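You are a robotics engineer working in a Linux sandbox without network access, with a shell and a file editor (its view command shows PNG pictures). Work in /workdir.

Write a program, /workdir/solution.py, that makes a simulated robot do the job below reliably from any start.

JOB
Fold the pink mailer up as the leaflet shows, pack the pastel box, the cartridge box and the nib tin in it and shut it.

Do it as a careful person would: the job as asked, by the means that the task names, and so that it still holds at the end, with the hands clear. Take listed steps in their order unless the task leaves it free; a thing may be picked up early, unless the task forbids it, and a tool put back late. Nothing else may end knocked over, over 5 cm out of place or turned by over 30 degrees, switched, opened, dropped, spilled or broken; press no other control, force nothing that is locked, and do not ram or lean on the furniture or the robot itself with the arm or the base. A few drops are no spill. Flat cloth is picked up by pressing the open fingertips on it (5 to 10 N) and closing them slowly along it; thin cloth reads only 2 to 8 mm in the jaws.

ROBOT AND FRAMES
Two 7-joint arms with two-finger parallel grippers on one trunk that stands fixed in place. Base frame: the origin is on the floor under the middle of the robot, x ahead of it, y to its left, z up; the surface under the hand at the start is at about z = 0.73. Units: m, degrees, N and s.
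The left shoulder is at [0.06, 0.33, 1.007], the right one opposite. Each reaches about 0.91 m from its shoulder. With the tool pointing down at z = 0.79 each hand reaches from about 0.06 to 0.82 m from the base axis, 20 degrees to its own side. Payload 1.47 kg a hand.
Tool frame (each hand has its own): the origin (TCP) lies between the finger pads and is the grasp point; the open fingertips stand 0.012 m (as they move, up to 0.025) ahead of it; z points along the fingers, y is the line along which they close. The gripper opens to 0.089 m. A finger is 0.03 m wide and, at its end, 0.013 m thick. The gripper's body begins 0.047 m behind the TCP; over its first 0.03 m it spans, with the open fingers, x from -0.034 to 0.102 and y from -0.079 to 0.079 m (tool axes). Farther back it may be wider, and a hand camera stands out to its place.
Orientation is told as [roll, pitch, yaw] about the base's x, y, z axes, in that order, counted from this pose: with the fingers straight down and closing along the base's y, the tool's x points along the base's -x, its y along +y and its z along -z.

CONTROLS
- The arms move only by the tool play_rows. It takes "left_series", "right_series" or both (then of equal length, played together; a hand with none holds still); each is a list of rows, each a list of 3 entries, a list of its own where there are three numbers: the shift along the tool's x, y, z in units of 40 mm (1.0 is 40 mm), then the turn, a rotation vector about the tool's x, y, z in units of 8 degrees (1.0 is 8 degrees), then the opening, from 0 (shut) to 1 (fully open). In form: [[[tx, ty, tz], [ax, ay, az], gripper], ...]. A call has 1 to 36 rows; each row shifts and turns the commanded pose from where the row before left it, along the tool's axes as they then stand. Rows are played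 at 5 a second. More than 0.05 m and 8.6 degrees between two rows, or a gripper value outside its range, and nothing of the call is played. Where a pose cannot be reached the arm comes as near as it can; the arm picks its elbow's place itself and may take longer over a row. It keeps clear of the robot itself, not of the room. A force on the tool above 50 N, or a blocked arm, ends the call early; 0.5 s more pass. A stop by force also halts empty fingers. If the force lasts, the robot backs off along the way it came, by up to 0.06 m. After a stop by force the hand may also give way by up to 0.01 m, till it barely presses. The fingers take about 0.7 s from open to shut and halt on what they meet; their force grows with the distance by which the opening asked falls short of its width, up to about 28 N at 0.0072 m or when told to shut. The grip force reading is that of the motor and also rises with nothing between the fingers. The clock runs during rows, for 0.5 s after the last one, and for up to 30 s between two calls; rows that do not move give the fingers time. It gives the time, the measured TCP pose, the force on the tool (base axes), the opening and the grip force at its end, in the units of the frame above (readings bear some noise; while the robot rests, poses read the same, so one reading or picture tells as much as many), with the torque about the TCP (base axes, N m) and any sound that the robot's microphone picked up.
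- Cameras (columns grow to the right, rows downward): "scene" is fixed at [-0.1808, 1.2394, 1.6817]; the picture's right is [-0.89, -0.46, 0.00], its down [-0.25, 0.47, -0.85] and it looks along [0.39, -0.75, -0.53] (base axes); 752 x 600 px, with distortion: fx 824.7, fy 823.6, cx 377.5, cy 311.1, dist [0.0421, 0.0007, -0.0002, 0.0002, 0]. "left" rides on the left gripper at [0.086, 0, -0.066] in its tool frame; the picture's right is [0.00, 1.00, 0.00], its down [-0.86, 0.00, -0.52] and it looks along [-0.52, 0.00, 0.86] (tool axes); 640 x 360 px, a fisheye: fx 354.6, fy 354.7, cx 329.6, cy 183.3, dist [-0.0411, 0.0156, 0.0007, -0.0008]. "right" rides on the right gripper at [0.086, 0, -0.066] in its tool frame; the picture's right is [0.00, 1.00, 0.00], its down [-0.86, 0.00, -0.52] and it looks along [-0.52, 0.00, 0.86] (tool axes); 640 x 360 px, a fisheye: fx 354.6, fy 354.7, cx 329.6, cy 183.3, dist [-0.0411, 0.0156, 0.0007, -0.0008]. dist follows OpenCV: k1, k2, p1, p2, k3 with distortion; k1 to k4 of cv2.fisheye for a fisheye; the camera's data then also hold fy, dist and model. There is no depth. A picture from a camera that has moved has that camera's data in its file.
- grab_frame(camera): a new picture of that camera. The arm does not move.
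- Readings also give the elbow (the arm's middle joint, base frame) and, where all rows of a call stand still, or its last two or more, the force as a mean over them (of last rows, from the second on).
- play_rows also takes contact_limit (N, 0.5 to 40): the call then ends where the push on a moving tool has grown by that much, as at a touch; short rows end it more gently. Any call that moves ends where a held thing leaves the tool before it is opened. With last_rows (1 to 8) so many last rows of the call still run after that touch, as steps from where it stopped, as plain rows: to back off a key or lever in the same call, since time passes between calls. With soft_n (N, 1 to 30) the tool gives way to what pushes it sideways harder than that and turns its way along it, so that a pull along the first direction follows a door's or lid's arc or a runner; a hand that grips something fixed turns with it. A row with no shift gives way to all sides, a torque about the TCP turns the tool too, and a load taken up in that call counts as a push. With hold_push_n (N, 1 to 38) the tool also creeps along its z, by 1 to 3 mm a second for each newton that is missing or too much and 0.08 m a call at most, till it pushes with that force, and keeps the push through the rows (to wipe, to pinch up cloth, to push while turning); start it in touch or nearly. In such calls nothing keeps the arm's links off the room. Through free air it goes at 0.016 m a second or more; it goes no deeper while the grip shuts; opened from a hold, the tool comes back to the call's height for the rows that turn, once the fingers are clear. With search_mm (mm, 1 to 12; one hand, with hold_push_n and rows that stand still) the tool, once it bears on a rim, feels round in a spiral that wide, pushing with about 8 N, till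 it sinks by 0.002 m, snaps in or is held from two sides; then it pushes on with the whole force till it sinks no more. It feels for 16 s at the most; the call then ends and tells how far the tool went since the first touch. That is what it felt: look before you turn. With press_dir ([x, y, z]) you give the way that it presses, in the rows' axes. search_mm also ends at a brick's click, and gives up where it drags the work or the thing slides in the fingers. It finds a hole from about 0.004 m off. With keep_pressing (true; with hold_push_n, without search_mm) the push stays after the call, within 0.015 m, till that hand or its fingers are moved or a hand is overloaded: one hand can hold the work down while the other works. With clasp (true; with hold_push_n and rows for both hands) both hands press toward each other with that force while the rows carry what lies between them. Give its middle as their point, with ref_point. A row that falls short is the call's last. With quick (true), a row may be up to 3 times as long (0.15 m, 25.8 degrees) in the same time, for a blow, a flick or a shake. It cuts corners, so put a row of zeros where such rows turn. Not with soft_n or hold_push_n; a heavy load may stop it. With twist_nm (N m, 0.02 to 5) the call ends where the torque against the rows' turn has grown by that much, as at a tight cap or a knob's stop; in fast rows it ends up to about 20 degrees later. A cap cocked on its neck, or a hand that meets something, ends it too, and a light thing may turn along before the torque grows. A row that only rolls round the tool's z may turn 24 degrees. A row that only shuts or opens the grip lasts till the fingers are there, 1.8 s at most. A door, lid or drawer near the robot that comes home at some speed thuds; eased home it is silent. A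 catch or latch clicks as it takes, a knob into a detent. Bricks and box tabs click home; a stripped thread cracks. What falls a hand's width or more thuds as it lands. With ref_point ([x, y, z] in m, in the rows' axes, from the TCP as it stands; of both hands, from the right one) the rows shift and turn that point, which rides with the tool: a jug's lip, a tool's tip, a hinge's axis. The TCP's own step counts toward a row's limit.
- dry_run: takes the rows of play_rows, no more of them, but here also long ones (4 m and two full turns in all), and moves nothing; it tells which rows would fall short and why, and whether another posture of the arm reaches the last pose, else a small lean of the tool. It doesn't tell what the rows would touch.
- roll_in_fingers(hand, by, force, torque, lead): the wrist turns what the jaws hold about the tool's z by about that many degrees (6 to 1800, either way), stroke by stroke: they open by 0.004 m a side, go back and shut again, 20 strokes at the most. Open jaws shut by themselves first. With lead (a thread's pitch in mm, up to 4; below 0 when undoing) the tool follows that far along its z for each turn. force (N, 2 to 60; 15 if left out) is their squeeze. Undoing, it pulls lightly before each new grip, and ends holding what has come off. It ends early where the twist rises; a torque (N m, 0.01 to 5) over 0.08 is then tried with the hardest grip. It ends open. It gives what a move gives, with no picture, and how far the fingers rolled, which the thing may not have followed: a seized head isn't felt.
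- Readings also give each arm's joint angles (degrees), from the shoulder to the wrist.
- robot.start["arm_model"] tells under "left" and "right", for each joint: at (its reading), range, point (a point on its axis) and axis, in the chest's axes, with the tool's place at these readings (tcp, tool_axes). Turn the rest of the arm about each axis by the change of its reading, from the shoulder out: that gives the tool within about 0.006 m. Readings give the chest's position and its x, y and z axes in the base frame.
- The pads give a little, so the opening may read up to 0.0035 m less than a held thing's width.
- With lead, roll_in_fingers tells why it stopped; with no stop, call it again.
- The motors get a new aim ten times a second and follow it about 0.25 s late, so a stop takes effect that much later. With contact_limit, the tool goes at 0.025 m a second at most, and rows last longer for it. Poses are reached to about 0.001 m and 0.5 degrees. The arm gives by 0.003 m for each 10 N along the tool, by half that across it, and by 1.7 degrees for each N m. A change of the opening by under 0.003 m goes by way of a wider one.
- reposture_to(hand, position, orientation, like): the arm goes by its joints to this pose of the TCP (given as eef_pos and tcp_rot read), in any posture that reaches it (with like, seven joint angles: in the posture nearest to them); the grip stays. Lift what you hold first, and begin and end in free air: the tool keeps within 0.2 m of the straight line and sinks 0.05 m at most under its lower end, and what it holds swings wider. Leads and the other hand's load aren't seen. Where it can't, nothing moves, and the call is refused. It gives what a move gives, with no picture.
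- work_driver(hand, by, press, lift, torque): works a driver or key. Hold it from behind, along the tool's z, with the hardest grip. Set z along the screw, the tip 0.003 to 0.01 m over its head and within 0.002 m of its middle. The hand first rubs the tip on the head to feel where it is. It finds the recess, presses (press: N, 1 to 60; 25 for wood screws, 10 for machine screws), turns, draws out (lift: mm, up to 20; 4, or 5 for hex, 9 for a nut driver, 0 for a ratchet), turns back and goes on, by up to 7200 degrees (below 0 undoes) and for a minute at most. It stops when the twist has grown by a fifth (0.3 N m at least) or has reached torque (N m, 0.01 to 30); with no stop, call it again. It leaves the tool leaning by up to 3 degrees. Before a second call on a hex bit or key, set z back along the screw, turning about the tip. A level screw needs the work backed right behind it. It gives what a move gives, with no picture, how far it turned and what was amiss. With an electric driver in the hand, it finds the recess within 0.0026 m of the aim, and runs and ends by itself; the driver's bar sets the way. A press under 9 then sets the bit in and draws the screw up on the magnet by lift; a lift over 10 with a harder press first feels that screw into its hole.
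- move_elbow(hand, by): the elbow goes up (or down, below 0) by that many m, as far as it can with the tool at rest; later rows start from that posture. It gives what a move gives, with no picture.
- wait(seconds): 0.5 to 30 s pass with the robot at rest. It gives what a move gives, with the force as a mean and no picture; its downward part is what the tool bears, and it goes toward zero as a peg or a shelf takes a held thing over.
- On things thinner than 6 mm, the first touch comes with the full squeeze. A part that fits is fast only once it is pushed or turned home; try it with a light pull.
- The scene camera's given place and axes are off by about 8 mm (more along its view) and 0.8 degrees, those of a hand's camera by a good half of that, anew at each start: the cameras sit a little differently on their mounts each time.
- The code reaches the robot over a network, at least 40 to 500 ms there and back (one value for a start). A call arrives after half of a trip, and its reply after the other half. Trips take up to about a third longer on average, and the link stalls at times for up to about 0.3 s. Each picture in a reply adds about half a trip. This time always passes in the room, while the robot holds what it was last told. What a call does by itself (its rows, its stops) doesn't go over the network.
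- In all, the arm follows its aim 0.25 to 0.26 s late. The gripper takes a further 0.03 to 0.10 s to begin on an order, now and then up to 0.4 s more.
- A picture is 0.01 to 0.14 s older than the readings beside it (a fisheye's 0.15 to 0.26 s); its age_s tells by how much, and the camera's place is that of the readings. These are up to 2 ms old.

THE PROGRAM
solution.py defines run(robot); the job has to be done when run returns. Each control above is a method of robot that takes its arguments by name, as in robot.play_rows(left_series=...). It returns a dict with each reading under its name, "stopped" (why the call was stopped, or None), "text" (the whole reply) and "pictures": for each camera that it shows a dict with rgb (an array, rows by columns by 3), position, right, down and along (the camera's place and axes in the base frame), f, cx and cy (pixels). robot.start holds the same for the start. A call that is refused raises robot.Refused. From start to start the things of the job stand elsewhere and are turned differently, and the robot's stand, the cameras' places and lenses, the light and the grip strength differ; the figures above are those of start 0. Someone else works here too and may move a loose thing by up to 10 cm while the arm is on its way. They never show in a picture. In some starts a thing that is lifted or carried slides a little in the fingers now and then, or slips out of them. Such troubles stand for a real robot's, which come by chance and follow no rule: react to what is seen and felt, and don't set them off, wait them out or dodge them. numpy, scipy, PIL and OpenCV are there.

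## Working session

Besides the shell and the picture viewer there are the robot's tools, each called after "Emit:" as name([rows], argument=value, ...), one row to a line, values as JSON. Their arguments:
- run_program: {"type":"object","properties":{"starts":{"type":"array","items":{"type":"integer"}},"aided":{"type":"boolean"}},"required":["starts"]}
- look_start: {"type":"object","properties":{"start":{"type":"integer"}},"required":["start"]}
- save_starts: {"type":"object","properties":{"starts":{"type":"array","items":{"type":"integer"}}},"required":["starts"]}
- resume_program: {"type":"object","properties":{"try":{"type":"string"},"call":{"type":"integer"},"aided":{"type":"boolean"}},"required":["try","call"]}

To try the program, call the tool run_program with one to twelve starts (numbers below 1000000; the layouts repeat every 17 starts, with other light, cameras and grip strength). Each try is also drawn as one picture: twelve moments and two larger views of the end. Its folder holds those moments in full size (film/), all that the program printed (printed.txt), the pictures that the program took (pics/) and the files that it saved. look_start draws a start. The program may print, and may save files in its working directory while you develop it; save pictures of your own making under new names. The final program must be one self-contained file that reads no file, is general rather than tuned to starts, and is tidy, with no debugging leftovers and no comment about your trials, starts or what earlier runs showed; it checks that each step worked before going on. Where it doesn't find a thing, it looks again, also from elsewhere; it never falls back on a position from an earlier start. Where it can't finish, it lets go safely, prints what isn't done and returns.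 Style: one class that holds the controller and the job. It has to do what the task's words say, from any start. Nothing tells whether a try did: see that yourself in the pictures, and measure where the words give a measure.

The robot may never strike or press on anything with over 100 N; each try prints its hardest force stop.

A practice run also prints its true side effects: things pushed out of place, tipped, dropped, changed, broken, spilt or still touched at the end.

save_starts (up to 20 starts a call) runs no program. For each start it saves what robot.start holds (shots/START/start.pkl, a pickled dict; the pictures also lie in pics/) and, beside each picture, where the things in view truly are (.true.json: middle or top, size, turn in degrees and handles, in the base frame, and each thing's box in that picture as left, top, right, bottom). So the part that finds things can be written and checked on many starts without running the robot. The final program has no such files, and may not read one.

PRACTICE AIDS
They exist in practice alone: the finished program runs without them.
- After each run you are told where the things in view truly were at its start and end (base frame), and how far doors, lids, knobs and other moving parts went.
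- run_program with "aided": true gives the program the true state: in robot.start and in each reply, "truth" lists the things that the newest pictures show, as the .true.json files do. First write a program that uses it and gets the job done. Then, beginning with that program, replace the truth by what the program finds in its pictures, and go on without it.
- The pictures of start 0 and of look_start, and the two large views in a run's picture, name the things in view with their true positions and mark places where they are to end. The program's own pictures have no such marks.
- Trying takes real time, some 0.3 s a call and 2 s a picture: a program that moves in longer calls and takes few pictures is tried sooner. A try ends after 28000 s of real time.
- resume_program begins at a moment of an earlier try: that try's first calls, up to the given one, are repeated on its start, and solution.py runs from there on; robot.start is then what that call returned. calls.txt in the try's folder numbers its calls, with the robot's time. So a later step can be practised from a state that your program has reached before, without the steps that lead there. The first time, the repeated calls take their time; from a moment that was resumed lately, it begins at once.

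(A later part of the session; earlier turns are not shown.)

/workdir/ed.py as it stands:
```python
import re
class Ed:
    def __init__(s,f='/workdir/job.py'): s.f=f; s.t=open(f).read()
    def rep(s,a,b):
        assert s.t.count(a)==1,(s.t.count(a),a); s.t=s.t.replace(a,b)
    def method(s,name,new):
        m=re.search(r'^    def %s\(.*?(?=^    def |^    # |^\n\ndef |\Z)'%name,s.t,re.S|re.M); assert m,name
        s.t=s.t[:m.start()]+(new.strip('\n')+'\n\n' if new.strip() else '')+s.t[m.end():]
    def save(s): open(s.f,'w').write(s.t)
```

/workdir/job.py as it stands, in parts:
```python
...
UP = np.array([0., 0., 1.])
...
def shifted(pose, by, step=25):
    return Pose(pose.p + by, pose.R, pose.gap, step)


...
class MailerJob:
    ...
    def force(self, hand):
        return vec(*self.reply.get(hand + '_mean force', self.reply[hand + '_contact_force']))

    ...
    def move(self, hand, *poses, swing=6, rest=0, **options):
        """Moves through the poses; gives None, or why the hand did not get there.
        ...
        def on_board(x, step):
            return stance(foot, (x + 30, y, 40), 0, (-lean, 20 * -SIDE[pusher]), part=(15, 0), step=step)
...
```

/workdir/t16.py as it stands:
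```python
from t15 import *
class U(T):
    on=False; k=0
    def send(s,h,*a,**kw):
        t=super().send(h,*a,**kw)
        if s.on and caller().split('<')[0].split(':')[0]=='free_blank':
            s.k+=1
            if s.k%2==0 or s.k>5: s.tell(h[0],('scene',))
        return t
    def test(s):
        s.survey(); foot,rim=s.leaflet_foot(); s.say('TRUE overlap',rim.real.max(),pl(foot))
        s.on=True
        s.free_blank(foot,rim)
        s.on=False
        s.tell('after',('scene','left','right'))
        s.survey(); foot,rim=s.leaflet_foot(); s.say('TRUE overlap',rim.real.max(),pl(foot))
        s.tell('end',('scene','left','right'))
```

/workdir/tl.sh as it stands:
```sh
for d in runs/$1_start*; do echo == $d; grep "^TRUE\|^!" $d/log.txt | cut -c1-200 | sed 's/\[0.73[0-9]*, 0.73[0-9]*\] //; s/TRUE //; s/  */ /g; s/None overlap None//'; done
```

View /workdir/v/a.png

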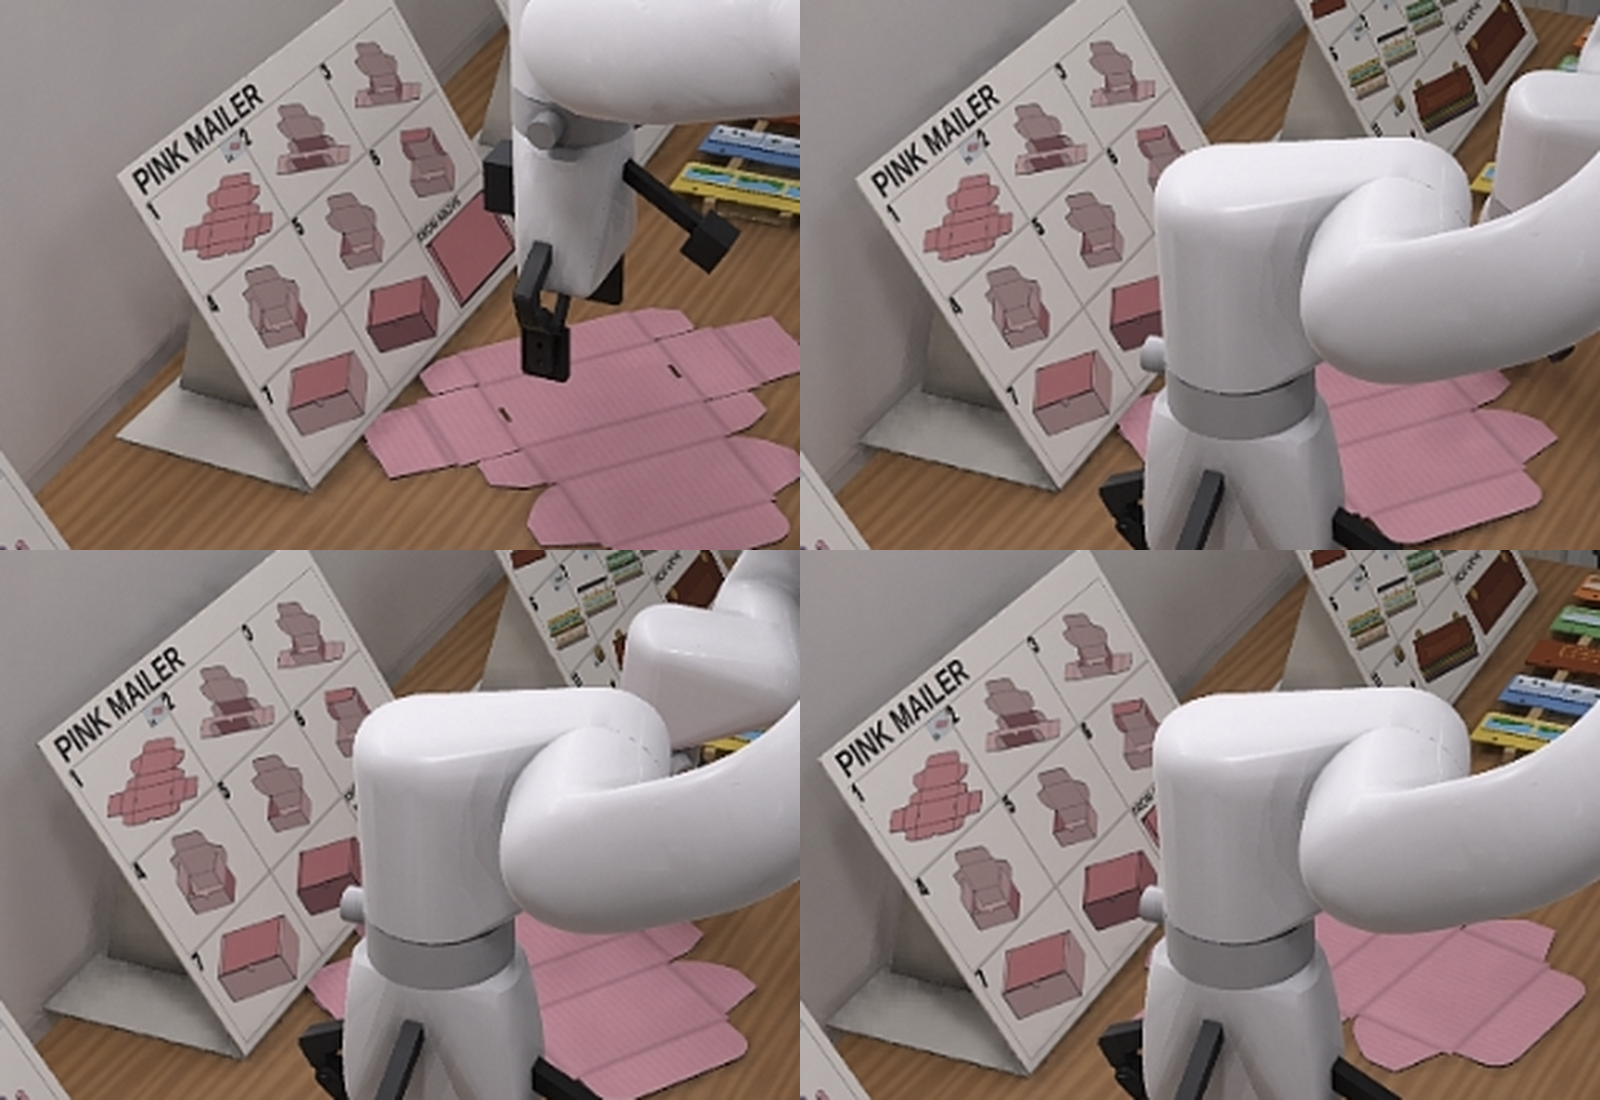

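```bash
cd /workdir && bash tl.sh 147; bash tl.sh 145; bash tl.sh 144
```

```text
== runs/147_start16
foot [ 714. -204. 0.] 230.0 22.5
 t=56 [ 585. -222.7 49.8] (749-96j)  L [ 399.6 430.6 1011.2] [ 0. -0.6 0.2] R [ 576.1 -351.3 732.9] [-7.9 2. 22. ]
 t=62 [ 602.6 -224.4 51.8] (762-92j)  L [ 399.5 430.6 1011.3] [-0.6 -0.1 0.1] R [ 600.8 -354.1 732.8] [-9. 1.1 22.1]
 t=71 [ 610. -224.4 54.1] (764-86j)  L [ 399.7 430.5 1011.2] [ 0. -0.1 0.4] R [ 628.8 -357.6 733.2] [-5.6 -0.8 22.8]
 t=82 [ 616.4 -222.8 55.9] (766-79j)  L [ 399.6 430.5 1011.2] [-0.2 0.3 0. ] R [ 655.4 -362. 733.3] [-1.8 -0.4 17.1]
 t=90 [ 616.8 -223.9 57. ] (763-78j)  L [ 399.5 430.5 1011.3] [-0.4 0.1 -0.1] R [ 676.8 -364.1 731.4] [-9.8 0.1 17.3]
 t=97 [ 613. -225.4 55.4] (763-83j) ([0.851, -0.174], -89.0) overlap 13.1 L [ 399.4 430.6 1011.3] [ 0.2 -0. -0.1] R [ 702.2 -367.1 731.3] [-10.6 1.7 18.5]
 t=107 [ 610.6 -228.4 54.2] (764-89j) ([0.85, -0.179], -89.0) overlap 14.6 L [ 399.7 430.6 1011.2] [-0.2 0. 0. ] R [ 685.9 -365.9 731.4] [ 3.2 -0.1 19.5]
 t=113 [ 610.1 -230.1 53.4] (765-93j)  L [ 399.8 430.6 1011.1] [0.1 0.2 0.6] R [ 664.6 -362.8 731.5] [10.9 -1.5 17.5]
after t=117 [ 609.8 -231.4 52.8] (766-96j) ([0.85, -0.181], -89.0) overlap 16.8 L [ 400. 430.5 1011.1] [ 0. -0.2 0.8] R [ 644.1 -365.3 833.8] [ 0.2 -0.1 0.1]
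foot [ 752.4 -200.6 3. ] 227.90537048129192 23.9
end t=146 [ 609.1 -237.3 50.6] (771-108j)  L [ 571.3 110. 1030.5] [ 0.2 -0.1 0.1] R [ 572.9 -243.6 1035.2] [0.3 0. 0.1]
== runs/147_start3
foot [ 749.3 -213. -4. ] 222.43580979009874 27.1
 t=60 [618.9 -67.8 128.9] (780-200j)  L [ 399.5 429.8 1010. ] [ 0.2 0. -0. ] R [539. 24.6 732.8] [-5.1 -2.9 18.8]
 t=67 [640.6 -71.2 126.4] (795-210j)  L [ 399.4 429.9 1010. ] [-0.1 0.2 -0.1] R [568.6 24.8 732.8] [-6.5 0.8 20.8]
 t=74 [663.9 -77.4 124.4] (814-221j)  L [ 399.3 429.9 1010. ] [ 0.2 -0.4 0.1] R [598.5 21. 732.6] [-7.3 0.9 22. ]
 t=81 [687.3 -84.4 122.1] (831-234j)  L [ 399.4 429.9 1010. ] [0.1 0.1 0.2] R [629.2 16.9 732.9] [-6.2 2.7 21.1]
 t=87 [699.2 -88.9 120.7] (840-129j)  L [ 399.2 429.9 1010.1] [-0.9 0.2 0. ] R [655.4 13.2 732.8] [-11.2 2.8 21. ]
 t=94 [703.8 -92.6 118.4] (843-138j)  L [ 399.7 430. 1009.9] [-0.3 0.1 0.2] R [687.8 8.1 733.8] [-7.4 4.3 21. ]
! 40 right free_blank:879 stopped in row 15 (right hand): the force on the tool passed its limit at 50 N (the readings are from after the stop); the commanded pose is now the measured one
 t=106 [695.1 -97. 118.3] (834-143j)  L [ 399.4 430.1 1009.9] [0.3 0.2 0.1] R [660.5 2.9 732.7] [-0.7 -0.7 18.7]
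 t=114 [676.9 -94. 118.2] (816-140j)  L [ 399.5 430. 1009.9] [-0. -0.1 0.1] R [634.3 4.8 732.6] [ 3.3 -3.3 19.2]
after t=116 [678. -92.9 117.8] (816-140j)  L [ 399.8 430. 1009.7] [-0.2 0.5 -0.6] R [614.5 -10.8 830.2] [-0.1 -0.4 0.5]
foot [ 818. -133.4 -7. ] 106.4285855080316 16.8
end t=140 [687.9 -81.9 118.2] (827-128j)  L [ 570.5 110.2 1030.7] [-0.1 -0.1 0.2] R [ 568.6 -242. 1030.1] [ 0.1 0. -0.2]
== runs/147_start5
foot [ 857.8 -167.5 5. ] 226.88311662368767 32.1
 t=51 [ 663.9 -174. -120.5] (906-240j)  L [ 400.1 427.9 1011.5] [ 0.1 -0.1 0.1] R [678.1 -38.2 735.6] [-2.8 -1.3 17.2]
 t=58 [ 682.1 -170.8 -121.6] (923-241j)  L [ 400.1 427.9 1011.5] [ 0.1 -0.2 0.1] R [705.1 -33.2 735.4] [-7.2 -1. 22. ]
 t=65 [ 705. -166.8 -122.8] (945-242j)  L [ 400. 427.9 1011.5] [-0.3 -0. -0.2] R [735.9 -27.4 735.2] [-3.9 -1. 20.1]
 t=72 [ 725.7 -162.1 -124.1] (964-242j)  L [ 399.9 427.9 1011.5] [-0. -0.1 0.3] R [765.1 -21.6 734.7] [-5.8 -1.6 22.5]
 t=80 [ 742.7 -157.9 -125.9] (978-246j)  L [ 400. 427.9 1011.5] [ 0. 0.5 -0.3] R [792.4 -13.8 734.3] [-4.7 -0.7 21.5]
 t=87 [ 745.6 -157.9 -126.6] (980-248j)  L [ 399.9 427.9 1011.5] [0.1 0.2 0. ] R [821. -7.5 735. ] [-6.3 0.8 20.9]
 t=95 [ 734.4 -169.2 -124. ] (973-249j)  L [ 400.1 427.9 1011.5] [-0.2 0.3 0.1] R [796.6 -16.8 735.3] [ 2.7 -0.4 20. ]
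 t=101 [ 720.9 -178.4 -121.1] (963-246j)  L [ 400.2 427.9 1011.4] [-0.1 0. 0.1] R [770.5 -21.7 735.8] [ 7.6 0.7 18.4]
after t=104 [ 719.9 -178.5 -121.1] (962-246j)  L [ 400.6 427.8 1011.3] [ 0.1 0.2 -0.3] R [724.3 -40.1 822.8] [ 0.5 -0.4 -0.3]
foot [ 929.3 -168.7 1. ] 234.0341702923447 33.7
end t=129 [ 720.8 -183.6 -119. ] (965-242j)  L [ 570.4 110.4 1029.4] [0.2 0.3 0.2] R [ 564.1 -239.6 1028.7] [ 0.1 -0.1 -0.2]
== runs/145_start16
 t=8 [ 560. -198. 47.] (730-79j)  L [ 398.5 429.3 1010.4] [0. 0.1 0.4] R [ 398.7 -430.2 1010.6] [-0.2 -0.1 0.1]
above t=14 [ 562.2 -203.7 47.3] (731-84j)  L [516. -51.9 777.8] [-0.7 -0.5 0.8] R [ 398.9 -429.8 1010.9] [ 0.3 -0.1 0.4]
hooked t=30 [ 568.8 -217.3 49.8] (732-91j)  L [509.1 -59.3 734.3] [-1.4 5. 24.5] R [ 398.4 -429.7 1011.1] [-0.2 -0. -0.3]
plan (543.6771034468386-61.148241391095866j) (729.5249211711749-90.90368049409962j) (744-93.22123435013224j) 28.305864786920502
-11 t=40 [ 569.3 -218.9 49.5] (733-93j) ([0.813, -0.185], -91.0) overlap 17.9 L [509.4 -59.9 734.5] [-0.6 4.1 24.5] R [719. -90.8 763.3] [ 0.2 0.2 -0.2]
-2 t=47 [ 572.2 -219.3 50.1] (735-92j) ([0.815, -0.181], -90.0) overlap 19.0 L [510.4 -60.3 734.4] [ 0.1 2.9 24.1] R [725.1 -89.4 763.2] [-6.3 -0.2 2.3]
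5 t=55 [ 576.2 -220.6 50.3] (739-92j) ([0.819, -0.18], -91.0) overlap 17.1 L [512.3 -60.8 734.8] [ 2.8 1.1 22.5] R [730. -88. 763.4] [-9.8 2.4 3.3]
14 t=62 [ 582.1 -221.9 50.9] (743-92j) ([0.824, -0.18], -92.0) overlap 15.2 L [514.6 -61.5 735.1] [ 5.5 -0.4 20.8] R [736.5 -88. 763.9] [-13.6 2.4 4.1]
22 t=70 [ 589.3 -222.5 51.6] (749-90j) ([0.831, -0.18], -92.0) overlap 13.6 L [517.8 -61.6 735.5] [11.3 -2.5 18.3] R [743.9 -88.5 764.2] [-15.4 2.6 5.9]
31 t=79 [ 598.1 -222.2 53.1] (754-86j) ([0.838, -0.18], -92.0) overlap 11.7 L [521.3 -60.5 735.5] [15.9 -3.5 15.9] R [751.1 -88.3 764.5] [-17.5 2.5 7. ]
40 t=87 [ 610.9 -225.2 54.5] (763-85j) ([0.85, -0.18], -91.0) overlap 10.8 L [517.9 -60.7 736.5] [10.1 -0.2 19.8] R [761.7 -90.5 765.1] [-17.2 3.7 7.4]
49 t=94 [ 615.4 -227.1 55.2] (766-85j) ([0.854, -0.181], -90.0) overlap 11.2 L [515.8 -61.9 736.3] [ 7.8 -1. 20.6] R [765.1 -93.8 764.9] [-31.1 -2. 13. ]
49 t=101 [ 615.9 -226.9 55.6] (766-84j) ([0.854, -0.181], -90.0) overlap 10.7 L [514.6 -61.4 736.2] [ 5.5 0.4 21.6] R [765.2 -93.7 764.9] [-31.4 -1.6 13. ]
50 t=108 [ 616.4 -227.5 56.1] (765-84j) ([0.854, -0.181], -90.0) overlap 10.2 L [513.9 -61.4 735.7] [ 4.8 0.4 21.8] R [765.2 -93.6 765. ] [-33.5 -2.5 13.9]
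49 t=115 [ 616.4 -229.8 56.1] (765-86j) ([0.854, -0.181], -90.0) overlap 10.2 L [512. -60.8 735.2] [ 3.2 1. 22. ] R [765.2 -93.6 765. ] [-30.9 -1.9 13.2]
50 t=122 [ 616.4 -232.9 56. ] (765-89j) ([0.854, -0.181], -90.0) overlap 10.3 L [509.1 -60.3 730.9] [ 2. 1.2 18.1] R [765.2 -93.5 765. ] [-31.2 -1.9 12.9]
! 77 right stopped in row 3 (left hand): the held thing left the tool; the commanded pose is now the measured one
47 t=135 [ 615.7 -235.4 55.4] (766-93j) ([0.854, -0.181], -90.0) overlap 11.1 L [503.6 -59.9 722.3] [-0.3 -0.1 8.2] R [765.3 -94.1 765.2] [-32.3 -3.5 14.3]
48 t=142 [ 615.6 -236. 55.3] (766-94j) ([0.854, -0.181], -90.0) overlap 11.2 L [503.6 -59.7 721.8] [ 0.4 -0.1 7.7] R [765.4 -94. 765.3] [-34.9 -4.2 15.8]
end t=158 [ 612. -244. 54.] (766-106j)  L [ 399.7 431.4 1009. ] [-0.5 0.9 -0. ] R [ 404. -430.3 1007. ] [-0. -0.1 0.1]
== runs/144_start16
 t=8 [ 560. -198. 47.] (730-79j)  L [ 398.5 428.8 1010. ] [-0.2 -0.3 -0.2] R [ 398.5 -430.2 1010.7] [-0.3 -0.1 0.1]
above t=14 [ 562.2 -203.7 47.3] (731-84j)  L [515.8 -52.2 777.8] [-0.8 -0.5 0.6] R [ 398.8 -429.9 1010.8] [0.5 0.3 0.7]
hooked t=29 [ 564.9 -215.7 48.6] (731-92j)  L [508.6 -59.1 734.4] [-1.2 5.5 25.4] R [ 398.3 -429.8 1011. ] [-0.2 -0.3 0.2]
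```

```bash
cd /workdir && cat > /tmp/e.py <<'E'
from ed import Ed
e=Ed()
a=e.t.index("        self.move(pusher, on_board(-58, 10), rest=2)"); b=e.t.index("        self.move(pusher, shifted(self.aim[pusher], 40 * (UP - way), 10))")
e.t=e.t[:a]+'''        x, sink, felt, newtons = -62, 0, [0], 0.55 * min(32, self.force(holder)[2])
        self.move(pusher, on_board(x, 10), rest=2)
        while x < 50 and len(felt) < 120 and not (max(felt) > 8 and max(felt[-4:]) < 3):
            x += np.clip((newtons - felt[-1]) / 3, -1, 4)
            self.move(pusher, shifted(on_board(x, 2), -sink * UP, 2), rest=5)
            felt.append(-self.force(pusher) @ way)
            sink = np.clip(sink + np.clip((0.7 * felt[-1] - self.force(pusher)[2]) / 2.5, -1.5, 1.5), 0, 14)
'''+e.t[b:]
e.rep("corner.imag - side * 88","corner.imag - side * 80")
e.save()
E
PYTHONPATH=/workdir python3 /tmp/e.py; sed -i 's/if s.k%2==0 or s.k>5: s.tell/if s.k%2==0: s.tell/' t16.py
```

```text
(no output)
```

Emit:
run_program(starts=[16,3,5], aided=true)

```text
start 16: the program ran to its end; ended at 246 s after 113 calls; force stops 0; side effects: none; picture: runs/152_start16/film.png
truly, at the start (base frame, m): pink mailer middle [0.555, -0.184, 0.733], turned 45.0 degrees; pastel box middle [0.329, 0.118, 0.739], turned 135.0 degrees; pink mailer inside top [0.552, -0.181, 0.734], turned 45.0 degrees; cartridge box middle [0.324, -0.17, 0.738], turned 38.0 degrees; nib tin middle [0.509, 0.168, 0.738], turned 154.0 degrees; pink mailer left wall top middle [0.452, -0.288, 0.733], turned to -0.1 degrees (shut 90.0, open 0.0); pink mailer left inner wall middle [0.43, -0.31, 0.733], turned to 0.2 degrees (shut 90.0, open 0.0); pink mailer left outer wall middle [0.473, -0.266, 0.733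], turned to -0.1 degrees (shut 90.0, open 0.0); pink mailer left front ear middle [0.534, -0.312, 0.735], turned to -0.1 degrees (shut 90.0, open 0.0); teal art marker cap middle [0.42, 0.239, 0.74], turned 82.0 degrees; pink mailer left back ear middle [0.427, -0.207, 0.732], turned to 0.4 degrees (shut 90.0, open 0.0); yellow art marker cap middle [0.328, 0.236, 0.74], turned 102.0 degrees; orange art marker cap middle [0.436, 0.291, 0.74], turned 89.0 degrees; pink mailer front wall middle [0.609, -0.237, 0.735], turned to -0.1 degrees (shut 90.0, open 0.0); pink mailer left lid wing middle [0.379, -0.146, 0.732], turned to 0.6 degrees (shut 90.0, open 0.0); album spacer middle [0.414, -0.495, 0.747], turned -90.0 degrees
truly, at the end (base frame, m): pink mailer middle [0.488, -0.285, 0.733], turned 26.0 degrees; pastel box middle [0.329, 0.118, 0.739], turned 135.0 degrees; pink mailer inside top [0.486, -0.281, 0.734], turned 26.0 degrees; cartridge box middle [0.285, -0.168, 0.738], turned 49.0 degrees; nib tin middle [0.509, 0.168, 0.738], turned 154.0 degrees; mailer leaflet middle [0.766, -0.259, 0.863], turned -114.0 degrees; pink mailer right outer wall middle [0.593, -0.234, 0.732], turned to 0.0 degrees (shut 90.0, open 0.0); pink mailer right wall top middle [0.62, -0.221, 0.732], turned to 0.4 degrees (shut 90.0, open 0.0); pink mailer right back ear middle [0.551, -0.171, 0.732], turned to 0.4 degrees (shut 90.0, open 0.0); pink mailer right front ear middle [0.616, -0.306, 0.733], turned to -1.8 degrees (shut 90.0, open 0.0); pink mailer right inner wall middle [0.647, -0.208, 0.733], turned to 0.7 degrees (shut 90.0, open 0.0); pink mailer front wall middle [0.521, -0.353, 0.734], turned to -0.3 degrees (shut 90.0, open 0.0); pink mailer back wall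 middle [0.455, -0.216, 0.732], turned to 1.0 degrees (shut 90.0, open 0.0); pink mailer right lid wing middle [0.51, -0.106, 0.732], turned to 0.5 degrees (shut 90.0, open 0.0); pink mailer lid middle [0.422, -0.148, 0.732], turned to 0.0 degrees (shut 90.0, open 0.0); teal art marker cap middle [0.42, 0.239, 0.74], turned 82.0 degrees
truly, parts that move: pink mailer left wall top turns from 90 (shut) to 0 (open) degrees: -0.1 at the start, -0.1 to 0.1 on the way, 0.1 at the end; pink mailer left inner wall turns from 90 (shut) to 0 (open) degrees: 0.2 at the start, 0.1 to 0.2 on the way, 0.1 at the end; pink mailer left outer wall turns from 90 (shut) to 0 (open) degrees: -0.1 at the start, -0.3 to -0 on the way, -0.1 at the end; pink mailer left front ear turns from 90 (shut) to 0 (open) degrees: -0.1 at the start, -0.1 to -0 on the way, -0 at the end; pink mailer left back ear turns from 90 (shut) to 0 (open) degrees: 0.4 at the start, 0.4 to 0.5 on the way, 0.4 at the end; pink mailer front wall turns from 90 (shut) to 0 (open) degrees: -0.1 at the start, -0.3 to -0 on the way, -0.3 at the end; pink mailer left lid wing turns from 90 (shut) to 0 (open) degrees: 0.6 at the start, 0.4 to 0.7 on the way, 0.4 at the end; pink mailer back wall turns from 90 (shut) to 0 (open) degrees: 1 at the start, 0.7 to 1.5 on the way, 1 at the end

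start 3: the program ran to its end; ended at 203 s after 121 calls; force stops 0; side effects: none; picture: runs/152_start3/film.png
truly, at the start (base frame, m): pink mailer middle [0.592, -0.103, 0.732], turned 139.0 degrees; pastel box middle [0.47, 0.104, 0.739], turned -73.0 degrees; pink mailer inside top [0.59, -0.106, 0.734], turned 139.0 degrees; cartridge box middle [0.673, -0.003, 0.738], turned 89.0 degrees; nib tin middle [0.614, 0.153, 0.738], turned 45.0 degrees; pink mailer lid middle [0.493, -0.218, 0.732], turned to 0.0 degrees (shut 90.0, open 0.0); pink mailer right lid wing middle [0.42, -0.154, 0.732], turned to 0.2 degrees (shut 90.0, open 0.0); pink mailer tuck flap middle [0.446, -0.272, 0.732], turned to 0.1 degrees (shut 90.0, open 0.0); pink mailer back wall middle [0.542, -0.161, 0.732], turned to 0.8 degrees (shut 90.0, open 0.0); pink mailer right back ear middle [0.463, -0.091, 0.732], turned to 0.1 degrees (shut 90.0, open 0.0); pink mailer left lid wing middle [0.566, -0.281, 0.732], turned to 0.3 degrees (shut 90.0, open 0.0); pink mailer left back ear middle [0.623, -0.23, 0.732], turned to 0.2 degrees (shut 90.0, open 0.0); yellow art marker cap middle [0.428, 0.186, 0.74], turned 102.0 degrees; blue art marker cap middle [0.407, 0.236, 0.74], turned 102.0 degrees; pink mailer right outer wall middle [0.505, -0.027, 0.733], turned to -0.1 degrees (shut 90.0, open 0.0); teal art marker cap middle [0.52, 0.189, 0.74], turned 82.0 degrees
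truly, at the end (base frame, m): pink mailer middle [0.59, -0.04, 0.732], turned 134.0 degrees; pastel box middle [0.434, 0.151, 0.739], turned -56.0 degrees; pink mailer inside top [0.588, -0.042, 0.733], turned 134.0 degrees; cartridge box middle [0.708, 0.028, 0.738], turned 120.0 degrees; nib tin middle [0.614, 0.153, 0.738], turned 45.0 degrees; pink mailer right front ear middle [0.57, 0.089, 0.732], turned to 0.2 degrees (shut 90.0, open 0.0); pink mailer left lid wing middle [0.55, -0.215, 0.732], turned to 0.3 degrees (shut 90.0, open 0.0); teal art marker cap middle [0.52, 0.189, 0.74], turned 82.0 degrees; pink mailer right outer wall middle [0.509, 0.043, 0.732], turned to -0.1 degrees (shut 90.0, open 0.0); pink mailer left back ear middle [0.611, -0.168, 0.732], turned to 0.2 degrees (shut 90.0, open 0.0); pink mailer right wall top middle [0.488, 0.065, 0.732], turned to 0.0 degrees (shut 90.0, open 0.0); pink mailer right inner wall middle [0.467, 0.087, 0.732], turned to 0.0 degrees (shut 90.0, open 0.0); orange art marker cap middle [0.536, 0.241, 0.74], turned 89.0 degrees; pink mailer front wall middle [0.645, 0.014, 0.732], turned to -1.0 degrees (shut 90.0, open 0.0); pink mailer lid middle [0.482, -0.146, 0.732], turned to 0.1 degrees (shut 90.0, open 0.0); pink mailer tuck flap middle [0.431, -0.196, 0.732], turned to -0.1 degrees (shut 90.0, open 0.0)
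truly, parts that move: pink mailer lid turns from 90 (shut) to 0 (open) degrees: 0 at the start, -0.1 to 0.6 on the way, 0.1 at the end; pink mailer right lid wing turns from 90 (shut) to 0 (open) degrees: 0.2 at the start, 0.2 to 0.2 on the way, 0.2 at the end; pink mailer tuck flap turns from 90 (shut) to 0 (open) degrees: 0.1 at the start, -0.2 to 0.3 on the way, -0.1 at the end; pink mailer back wall turns from 90 (shut) to 0 (open) degrees: 0.8 at the start, 0.3 to 1.4 on the way, 0.3 at the end; pink mailer right back ear turns from 90 (shut) to 0 (open) degrees: 0.1 at the start, 0.1 to 0.1 on the way, 0.1 at the end; pink mailer left lid wing turns from 90 (shut) to 0 (open) degrees: 0.3 at the start, 0.3 to 0.3 on the way, 0.3 at the end; pink mailer left back ear turns from 90 (shut) to 0 (open) degrees: 0.2 at the start, 0.2 to 0.2 on the way, 0.2 at the end; pink mailer right outer wall turns from 90 (shut) to 0 (open) degrees: -0.1 at the start, -0.2 to -0 on the way, -0.1 at the end

start 5: the program ran to its end; ended at 197 s after 114 calls; force stops 0; side effects: none; picture: runs/152_start5/film.png
truly, at the start (base frame, m): pink mailer middle [0.637, -0.206, 0.733], turned -112.0 degrees; pastel box middle [0.519, 0.044, 0.739], turned 146.0 degrees; pink mailer inside top [0.641, -0.208, 0.734], turned -112.0 degrees; cartridge box middle [0.692, 0.157, 0.738], turned 72.0 degrees; nib tin middle [0.61, 0.038, 0.738], turned 89.0 degrees; yellow art marker cap middle [0.528, 0.236, 0.74], turned 102.0 degrees; blue art marker cap middle [0.507, 0.286, 0.74], turned 102.0 degrees; pink mailer right front ear middle [0.527, -0.276, 0.732], turned to 1.0 degrees (shut 90.0, open 0.0); red art marker cap middle [0.517, 0.347, 0.74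], turned 87.0 degrees; teal art marker cap middle [0.62, 0.239, 0.74], turned 82.0 degrees; pink mailer front wall middle [0.566, -0.178, 0.733], turned to 0.1 degrees (shut 90.0, open 0.0); pink art marker cap middle [0.506, 0.392, 0.74], turned 103.0 degrees; orange art marker cap middle [0.636, 0.291, 0.74], turned 89.0 degrees; pink mailer right outer wall middle [0.593, -0.314, 0.732], turned to 0.9 degrees (shut 90.0, open 0.0); pink mailer right wall top middle [0.581, -0.342, 0.732], turned to 0.1 degrees (shut 90.0, open 0.0); pink mailer right inner wall middle [0.57, -0.37, 0.732], turned to 0.1 degrees (shut 90.0, open 0.0)
truly, at the end (base frame, m): pink mailer middle [0.617, -0.172, 0.732], turned -121.0 degrees; pastel box middle [0.519, 0.044, 0.739], turned 146.0 degrees; pink mailer inside top [0.621, -0.174, 0.733], turned -121.0 degrees; cartridge box middle [0.692, 0.157, 0.738], turned 72.0 degrees; nib tin middle [0.61, 0.038, 0.738], turned 89.0 degrees; pink mailer right outer wall middle [0.557, -0.271, 0.732], turned to 0.1 degrees (shut 90.0, open 0.0); pink mailer right wall top middle [0.541, -0.298, 0.732], turned to -0.6 degrees (shut 90.0, open 0.0); pink mailer right front ear middle [0.498, -0.224, 0.732], turned to 1.0 degrees (shut 90.0, open 0.0); pink mailer right back ear middle [0.626, -0.302, 0.732], turned to 1.0 degrees (shut 90.0, open 0.0); pink mailer right inner wall middle [0.525, -0.323, 0.732], turned to 0.5 degrees (shut 90.0, open 0.0); yellow art marker cap middle [0.528, 0.236, 0.74], turned 102.0 degrees; pink mailer front wall middle [0.552, -0.133, 0.732], turned to -0.0 degrees (shut 90.0, open 0.0); teal art marker cap middle [0.62, 0.239, 0.74], turned 82.0 degrees; pink mailer back wall middle [0.683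, -0.212, 0.732], turned to 0.1 degrees (shut 90.0, open 0.0); pink mailer left front ear middle [0.609, -0.043, 0.732], turned to -0.1 degrees (shut 90.0, open 0.0); pink mailer right lid wing middle [0.696, -0.334, 0.732], turned to 1.0 degrees (shut 90.0, open 0.0)
truly, parts that move: pink mailer right front ear turns from 90 (shut) to 0 (open) degrees: 1 at the start, 0.8 to 1.1 on the way, 1 at the end; pink mailer front wall turns from 90 (shut) to 0 (open) degrees: 0.1 at the start, -0 to 0.4 on the way, -0 at the end; pink mailer right outer wall turns from 90 (shut) to 0 (open) degrees: 0.9 at the start, 0.1 to 1 on the way, 0.1 at the end; pink mailer right wall top turns from 90 (shut) to 0 (open) degrees: 0.1 at the start, -0.8 to 0.3 on the way, -0.6 at the end; pink mailer right inner wall turns from 90 (shut) to 0 (open) degrees: 0.1 at the start, -0.2 to 1 on the way, 0.5 at the end; pink mailer left front ear turns from 90 (shut) to 0 (open) degrees: -0.1 at the start, -0.1 to -0.1 on the way, -0.1 at the end; pink mailer right back ear turns from 90 (shut) to 0 (open) degrees: 1.1 at the start, 0.9 to 1.4 on the way, 1 at the end; pink mailer back wall turns from 90 (shut) to 0 (open) degrees: -0.1 at the start, -0.2 to 0.1 on the way, 0.1 at the end
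```

```bash
cd /workdir; cat > tl.sh <<'E'
for d in runs/$1_start*; do echo == $d; grep "^TRUE\|^!" $d/log.txt | cut -c1-200 | sed 's/\[0.73[0-9]*, 0.73[0-9]*\] //; s/TRUE //; s/  */ /g; s/None overlap None//; s/\([0-9][0-9][0-9]\)\.[0-9]* /\1 /g; s/overlap/ov/; s/([0-9]*-[0-9]*j)//'; done
E
bash tl.sh 152
```

```text
== runs/152_start16
ov 22.30909958688335 [714 -97.8 0. ]
r t=64 [ 560 -223 46.2]   L [ 399 430 1011 ] [-0.2 -0.2 0.1] R [452 -40.4 738.4] [12.3 -2.5 28.3]
r t=71 [ 540 -220 46.4]   L [ 399 430 1011.1] [-0.5 0.1 -0.2] R [430 -37.7 738.5] [12.5 -0.6 33.3]
l t=82 [ 528 -220 46.4]  ([0.777, -0.177], -88.0) ov 23.4 L [669 -19.3 762.6] [ 0. -0.1 -0.3] R [416 -36.9 738.3] [10.8 -0.4 32.7]
l t=87 [ 527 -221 46.4]  ([0.777, -0.177], -89.0) ov 21.9 L [677 -18.9 762.9] [-0.2 -0.1 -0.1] R [416 -37.2 738.3] [10.2 -0.3 32.8]
l t=92 [ 528 -221 46.4]  ([0.775, -0.177], -90.0) ov 23.0 L [685 -18.7 764 ] [-2.4 0.3 2. ] R [415 -37.1 738.4] [ 9.4 -0.5 33. ]
l t=98 [ 528 -222 46.5]  ([0.774, -0.179], -92.0) ov 21.4 L [689 -19.5 762.9] [-7.5 1. 2.9] R [414 -36.8 738.3] [ 8.6 -0. 33.6]
l t=103 [ 527 -223 46.1]  ([0.774, -0.182], -94.0) ov 18.6 L [696 -19.8 763.5] [-8.7 1.6 4.8] R [414 -36.6 738.3] [ 8. -0. 33.5]
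l t=108 [ 527 -225 45.8]  ([0.774, -0.185], -96.0) ov 16.7 L [702 -20.5 763.5] [-10.2 2.2 6. ] R [414 -36.6 738.2] [ 7.4 -0.2 34. ]
l t=114 [ 528 -226 45.8]  ([0.775, -0.186], -97.0) ov 15.6 L [707 -20.5 762.9] [-8.2 1.1 5.3] R [413 -36.5 738.1] [ 7. -0.4 34.2]
l t=119 [ 529 -227 45.8]  ([0.777, -0.187], -99.0) ov 12.2 L [712 -19. 761.7] [-8.6 1.3 5.6] R [413 -36.6 738.2] [ 6.6 0.1 34.2]
l t=124 [ 529 -229 45.4]  ([0.778, -0.19], -100.0) ov 11.3 L [717 -20.4 760.9] [-9.7 0.3 4.8] R [413 -36.4 738.3] [ 6.9 0.5 33.9]
l t=129 [ 530 -231 45.1]  ([0.781, -0.193], -102.0) ov 8.4 L [722 -19.4 758.7] [-8.6 -0.3 4. ] R [414 -36. 738.2] [ 7.9 0.9 33.1]
l t=134 [ 531 -234 44.4]  ([0.784, -0.194], -103.0) ov 7.9 L [728 -19.6 756.1] [-9.2 -0.9 3.3] R [414 -36. 738.2] [ 9.1 1.2 32.5]
l t=140 [ 531 -239 43.2]  ([0.787, -0.196], -104.0) ov 7.3 L [733 -20.3 754 ] [-8.8 -1.2 2.7] R [415 -35.9 738.2] [10. 1.5 31.9]
l t=145 [ 529 -244 41.8]  ([0.788, -0.202], -106.0) ov 6.1 L [739 -19.5 749.9] [-9.6 -0.7 2.5] R [416 -36. 738.2] [10.6 1.8 31.4]
l t=151 [ 522 -251 39.5]  ([0.785, -0.212], -109.0) ov 5.7 L [745 -18.1 747.4] [-8.1 -0.4 1.7] R [415 -35.9 738.4] [ 9.5 1.5 32.1]
l t=156 [ 516 -257 37.5]  ([0.781, -0.22], -110.0) ov 7.8 L [754 -16.8 750.3] [-6.4 -0.3 1.8] R [415 -35.8 738.4] [ 7.8 1.2 33. ]
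l t=162 [ 508 -263 35. ]  ([0.777, -0.232], -113.0) ov 7.6 L [763 -16.7 751.2] [-5.5 -0.1 1.4] R [414 -35.7 738.2] [ 7.4 1.6 33.2]
l t=168 [ 498 -270 32.2]  ([0.772, -0.245], -115.0) ov 8.2 L [769 -17.1 750.3] [-3.1 0.3 1. ] R [413 -35.2 738 ] [ 5.9 1.8 33.8]
l t=174 [ 493 -275 30.6]  ([0.766, -0.253], -115.0) ov 10.8 L [777 -17.8 748.4] [-0.1 0.2 0.5] R [413 -35.2 737.9] [ 5.4 1.9 34. ]
l t=179 [ 490 -277 30. ]  ([0.763, -0.257], -115.0) ov 12.3 L [785 -17.7 749.6] [-0.1 0.1 0.2] R [412 -35. 737.7] [ 4.7 1.8 33.9]
! 89 left fly:402<make_way:413 stopped in row 3 (right hand): the held thing left the tool; the commanded pose is now the measured one
! 92 right let_go:1013<free_blank:876 stopped in row 3 (right hand): the held thing left the tool; the commanded pose is now the measured one
after t=199 [ 488 -281 29. ]   L [ 396 431 1005.1] [ 0. 0.3 -0.5] R [383 -59.7 826.9] [0.1 0. 0.5]
ov 38.448009102718565 [ 652 -226 -9. ]
end t=233 [ 488 -284 25.7]  ([0.766, -0.259], -114.0) ov 19.3 L [ 570 110 1031.3] [-0.1 0.1 -0. ] R [ 569 -240 1031.8] [0.3 0. 0.3]
== runs/152_start3
ov 27.648344030214457 [ 750 -196 -4. ]
l t=62 [607 -68.5 129.9]   L [ 477 -237 738.2] [11.4 -0.9 25. ] R [ 399 -430 1010.3] [-0.2 -0. 0.1]
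l t=68 [588 -68. 129.3]   L [ 455 -236 738.4] [10.2 -0.3 26.1] R [ 399 -430 1010.3] [0.1 0. 0.1]
r t=75 [578 -67.5 129.4]  ([0.817, -0.216], -93.0) ov 21.6 L [ 444 -235 738.1] [ 9.7 0.4 28.6] R [ 698 -271 762.8] [-0. -0.1 -0.1]
r t=79 [578 -67. 129.4]  ([0.817, -0.216], -92.0) ov 21.4 L [ 444 -235 738.1] [ 9.6 0.6 28.6] R [ 706 -272 763.4] [-0.1 -0.1 -0.4]
r t=84 [578 -67. 129.5]  ([0.817, -0.217], -92.0) ov 21.5 L [ 444 -235 738.3] [ 9.1 1.1 28.4] R [ 715 -272 763.2] [0.1 0.1 0. ]
r t=88 [578 -67. 129.5]  ([0.817, -0.217], -92.0) ov 21.5 L [ 444 -235 738.3] [ 8.7 1.2 28.7] R [ 723 -273 763.5] [-0. -0.1 0.3]
r t=92 [578 -66.7 129.6]  ([0.818, -0.216], -91.0) ov 21.0 L [ 443 -236 738.2] [ 8.9 0.5 28.3] R [ 727 -273 763.9] [-11.2 -1.1 5.2]
r t=96 [579 -67. 129.4]  ([0.821, -0.216], -90.0) ov 19.0 L [ 443 -236 738.2] [ 9.4 0.3 27.8] R [ 731 -275 763.8] [-12.7 -1.2 7.6]
r t=99 [579 -66. 129.3]  ([0.824, -0.215], -89.0) ov 16.8 L [ 444 -236 738.2] [ 9.7 0.5 28.1] R [ 735 -275 763.6] [-12.4 -1.8 7.2]
r t=103 [580 -65.7 129.6]  ([0.826, -0.214], -88.0) ov 16.0 L [ 444 -236 738.2] [ 9.3 0.7 28.1] R [ 738 -275 763.8] [-10.8 -1.5 7.8]
r t=106 [580 -64.9 129.8]  ([0.829, -0.213], -87.0) ov 14.0 L [ 443 -236 738.2] [ 9.6 0.8 28.6] R [ 742 -276 763.7] [-11. -1.5 7.7]
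r t=110 [580 -64.2 129.7]  ([0.831, -0.212], -86.0) ov 12.8 L [ 443 -236 738.2] [ 9.1 0.6 28.4] R [ 746 -276 763.4] [-9.9 -1.5 7.5]
r t=114 [581 -63. 129.9]  ([0.834, -0.209], -85.0) ov 11.0 L [ 443 -236 738.2] [ 8.6 0.5 28.4] R [ 750 -275 763.3] [-11.4 -0.8 7.2]
r t=118 [581 -61.9 130.1]  ([0.836, -0.206], -84.0) ov 10.4 L [ 443 -236 738.6] [ 8.9 0. 28.1] R [ 754 -274 763.3] [-10.8 -0.1 6.5]
r t=121 [583 -60. 130.4]  ([0.84, -0.204], -83.0) ov 9.2 L [ 442 -236 738.6] [ 8.5 -0.4 28.2] R [ 758 -274 762.4] [-9.9 0.1 6.8]
r t=125 [586 -57.2 130.8]  ([0.845, -0.203], -82.0) ov 8.6 L [ 442 -237 738.7] [ 8.6 -0.4 28. ] R [ 764 -275 761.3] [-8.1 0.5 5.1]
r t=129 [588 -54.5 131.3]  ([0.849, -0.203], -81.0) ov 8.9 L [ 442 -237 738.4] [ 8.1 -0.7 28.3] R [ 768 -276 760.9] [-8. 0.3 5.3]
r t=133 [589 -51.3 131.9]  ([0.854, -0.201], -80.0) ov 8.2 L [ 442 -237 738.4] [ 8.5 -1.1 28.2] R [ 775 -276 760.4] [-8. 0.3 4.7]
r t=137 [591 -47.8 132.6]  ([0.86, -0.2], -79.0) ov 6.9 L [ 442 -237 738.4] [ 8.8 -1.5 27.7] R [ 781 -277 759.6] [-7.2 0.4 4.6]
r t=141 [591 -44.2 133.5]  ([0.863, -0.198], -78.0) ov 7.5 L [ 442 -237 738.4] [ 9. -1.5 27.8] R [ 787 -278 760.1] [-7.8 0.5 5.2]
r t=145 [590 -40.9 134 ]  ([0.866, -0.195], -77.0) ov 6.6 L [ 442 -237 738.3] [ 8.1 -0.8 28.2] R [ 792 -278 760.1] [-7.5 0.2 5.1]
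r t=149 [591 -40. 134.4]  ([0.869, -0.193], -76.0) ov 6.5 L [ 442 -237 738.3] [ 8. -0.5 28.1] R [ 796 -278 760.3] [-12.8 -0.2 7.7]
r t=153 [591 -39.8 134.4]  ([0.876, -0.193], -76.0) ov -0.1 L [ 442 -237 738.2] [ 7.4 -0.1 28.6] R [ 801 -278 756.6] [-2.9 -0.2 2.2]
r t=157 [590 -39.9 134.3]  ([0.88, -0.192], -75.0) ov -1.4 L [ 442 -237 738 ] [ 7.2 -0. 28.6] R [ 809 -279 759.1] [-2.4 -0.2 3.2]
r t=161 [590 -39.9 134.3]  ([0.883, -0.191], -75.0) ov -4.6 L [ 442 -237 738 ] [ 7.8 -0.3 29.1] R [ 773 -277 797.6] [ 0.3 -0.2 -0.3]
after t=169 [590 -40. 134.4]   L [ 416 -205 828.2] [0.5 0.8 0.3] R [ 401 -430 1010.6] [-0.1 1.2 0.1]
ov 4.054690617226297 [ 760 -154 9. ]
end t=193 [590 -39.8 134.4]   L [ 569 108 1028.1] [ 0.3 0.1 -0.1] R [ 570 -240 1030 ] [0.1 0.1 0.1]
== runs/152_start5
ov 31.56937608411488 [ 865 -244 4. ]
l t=57 [ 636 -176 -119.1]   L [ 593 -324 740.7] [ 8.9 0.2 19. ] R [ 399 -429 1010.2] [-0.1 0.2 0.2]
l t=63 [ 620 -176 -120 ]   L [ 572 -324 740.7] [ 9.8 1.5 20.2] R [ 399 -429 1010.2] [ 0.3 -0.1 0. ]
r t=72 [ 609 -178 -120 ]   L [ 559 -326 740.7] [ 6.4 3.9 21.9] R [ 826 -326 760.7] [ 0.1 -0.1 0.2]
r t=76 [ 608 -178 -120.2]   L [ 558 -326 740.7] [ 6.3 3.6 22.3] R [ 834 -324 761.6] [-1.7 -0.1 1.6]
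r t=80 [ 609 -178 -120.2]   L [ 558 -327 740.7] [ 6.4 2.8 21.4] R [ 837 -325 760.7] [-10.1 -0.7 3.9]
r t=84 [ 610 -179 -120.6]   L [ 558 -327 740.7] [ 6.9 2. 21.4] R [ 840 -326 761 ] [-11. -1.1 6.6]
r t=88 [ 611 -179 -120.8]   L [ 558 -327 740.7] [ 6.7 2.1 21.4] R [ 842 -327 760.9] [-10.6 -2.3 6.5]
r t=92 [ 611 -179 -120.8]   L [ 556 -329 740.8] [ 5.3 0.3 21.8] R [ 845 -327 760.8] [-9.7 -3.4 6.7]
r t=96 [ 611 -178 -121 ]   L [ 556 -329 740.8] [ 5.4 0.2 21.2] R [ 848 -327 760.6] [-10.2 -3.2 7.1]
r t=100 [ 612 -178 -121.1]   L [ 556 -328 740.8] [ 4.8 1.8 21.6] R [ 851 -327 760.6] [-6.8 -2.5 5.3]
r t=104 [ 612 -178 -121 ]   L [ 556 -328 740.8] [ 4.9 1.7 21.4] R [ 854 -327 760.2] [-9.2 -3. 6. ]
r t=108 [ 612 -178 -121.1]   L [ 556 -328 740.8] [ 5.2 1.4 21.4] R [ 857 -326 760.2] [-8.7 -2.6 6.6]
r t=112 [ 612 -178 -121.1]   L [ 556 -328 740.8] [ 5.4 0.9 21.6] R [ 860 -326 760.1] [-10.8 -2.6 5.6]
r t=116 [ 613 -178 -121.2]   L [ 556 -329 740.8] [ 5.5 1. 21.4] R [ 863 -326 759.6] [-8.2 -1.9 5.8]
r t=120 [ 613 -177 -121.3]   L [ 556 -329 740.8] [ 5.5 1. 21.3] R [ 866 -326 759.3] [-8.4 -2.1 6.3]
r t=124 [ 614 -177 -121.3]   L [ 556 -329 740.8] [ 5.5 0.8 20.8] R [ 870 -326 759.3] [-7.8 -2.3 5.4]
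r t=128 [ 614 -177 -121 ]   L [ 556 -329 740.8] [ 5.7 0.2 21.3] R [ 873 -326 757.9] [-8.5 -1.9 5.2]
r t=132 [ 615 -175 -121.2]   L [ 556 -329 740.8] [ 5.2 0.4 21. ] R [ 877 -324 757.4] [-8.8 -2.8 4.9]
r t=136 [ 616 -174 -121.2]   L [ 555 -329 740.8] [ 4.5 1. 21.4] R [ 881 -324 757.2] [-7.7 -2.6 4.8]
r t=140 [ 617 -173 -121.2]   L [ 555 -329 740.8] [ 4.6 0. 21.2] R [ 885 -324 757.2] [-8.9 -2.3 5.8]
r t=144 [ 617 -172 -121.2]   L [ 555 -329 740.8] [ 4.1 0.8 21.6] R [ 890 -320 754 ] [ 0. -0.1 -0. ]
r t=148 [ 617 -172 -121.2]   L [ 555 -329 740.8] [ 3.7 0.6 21.7] R [ 897 -320 753.6] [-0. 0.1 0. ]
r t=152 [ 617 -172 -121.2]   L [ 555 -329 740.8] [ 3.6 0.9 21.4] R [ 862 -322 793.4] [0.4 0.1 0.1]
! 95 left let_go:1013<free_blank:876 stopped in row 10 (left hand): the held thing left the tool; the commanded pose is now the measured one
after t=161 [ 616 -172 -121.3]   L [ 517 -284 815.4] [ 0.3 -0.6 0.1] R [ 398 -429 1010.2] [ 0.9 0.5 -0.3]
ov 7.776801880055274 [ 851 -242 9. ]
end t=186 [ 616 -172 -121.3]   L [ 570 110 1025.4] [ 0.1 -0. -0.1] R [ 568 -238 1028.9] [ 0.3 -0. 0. ]
```

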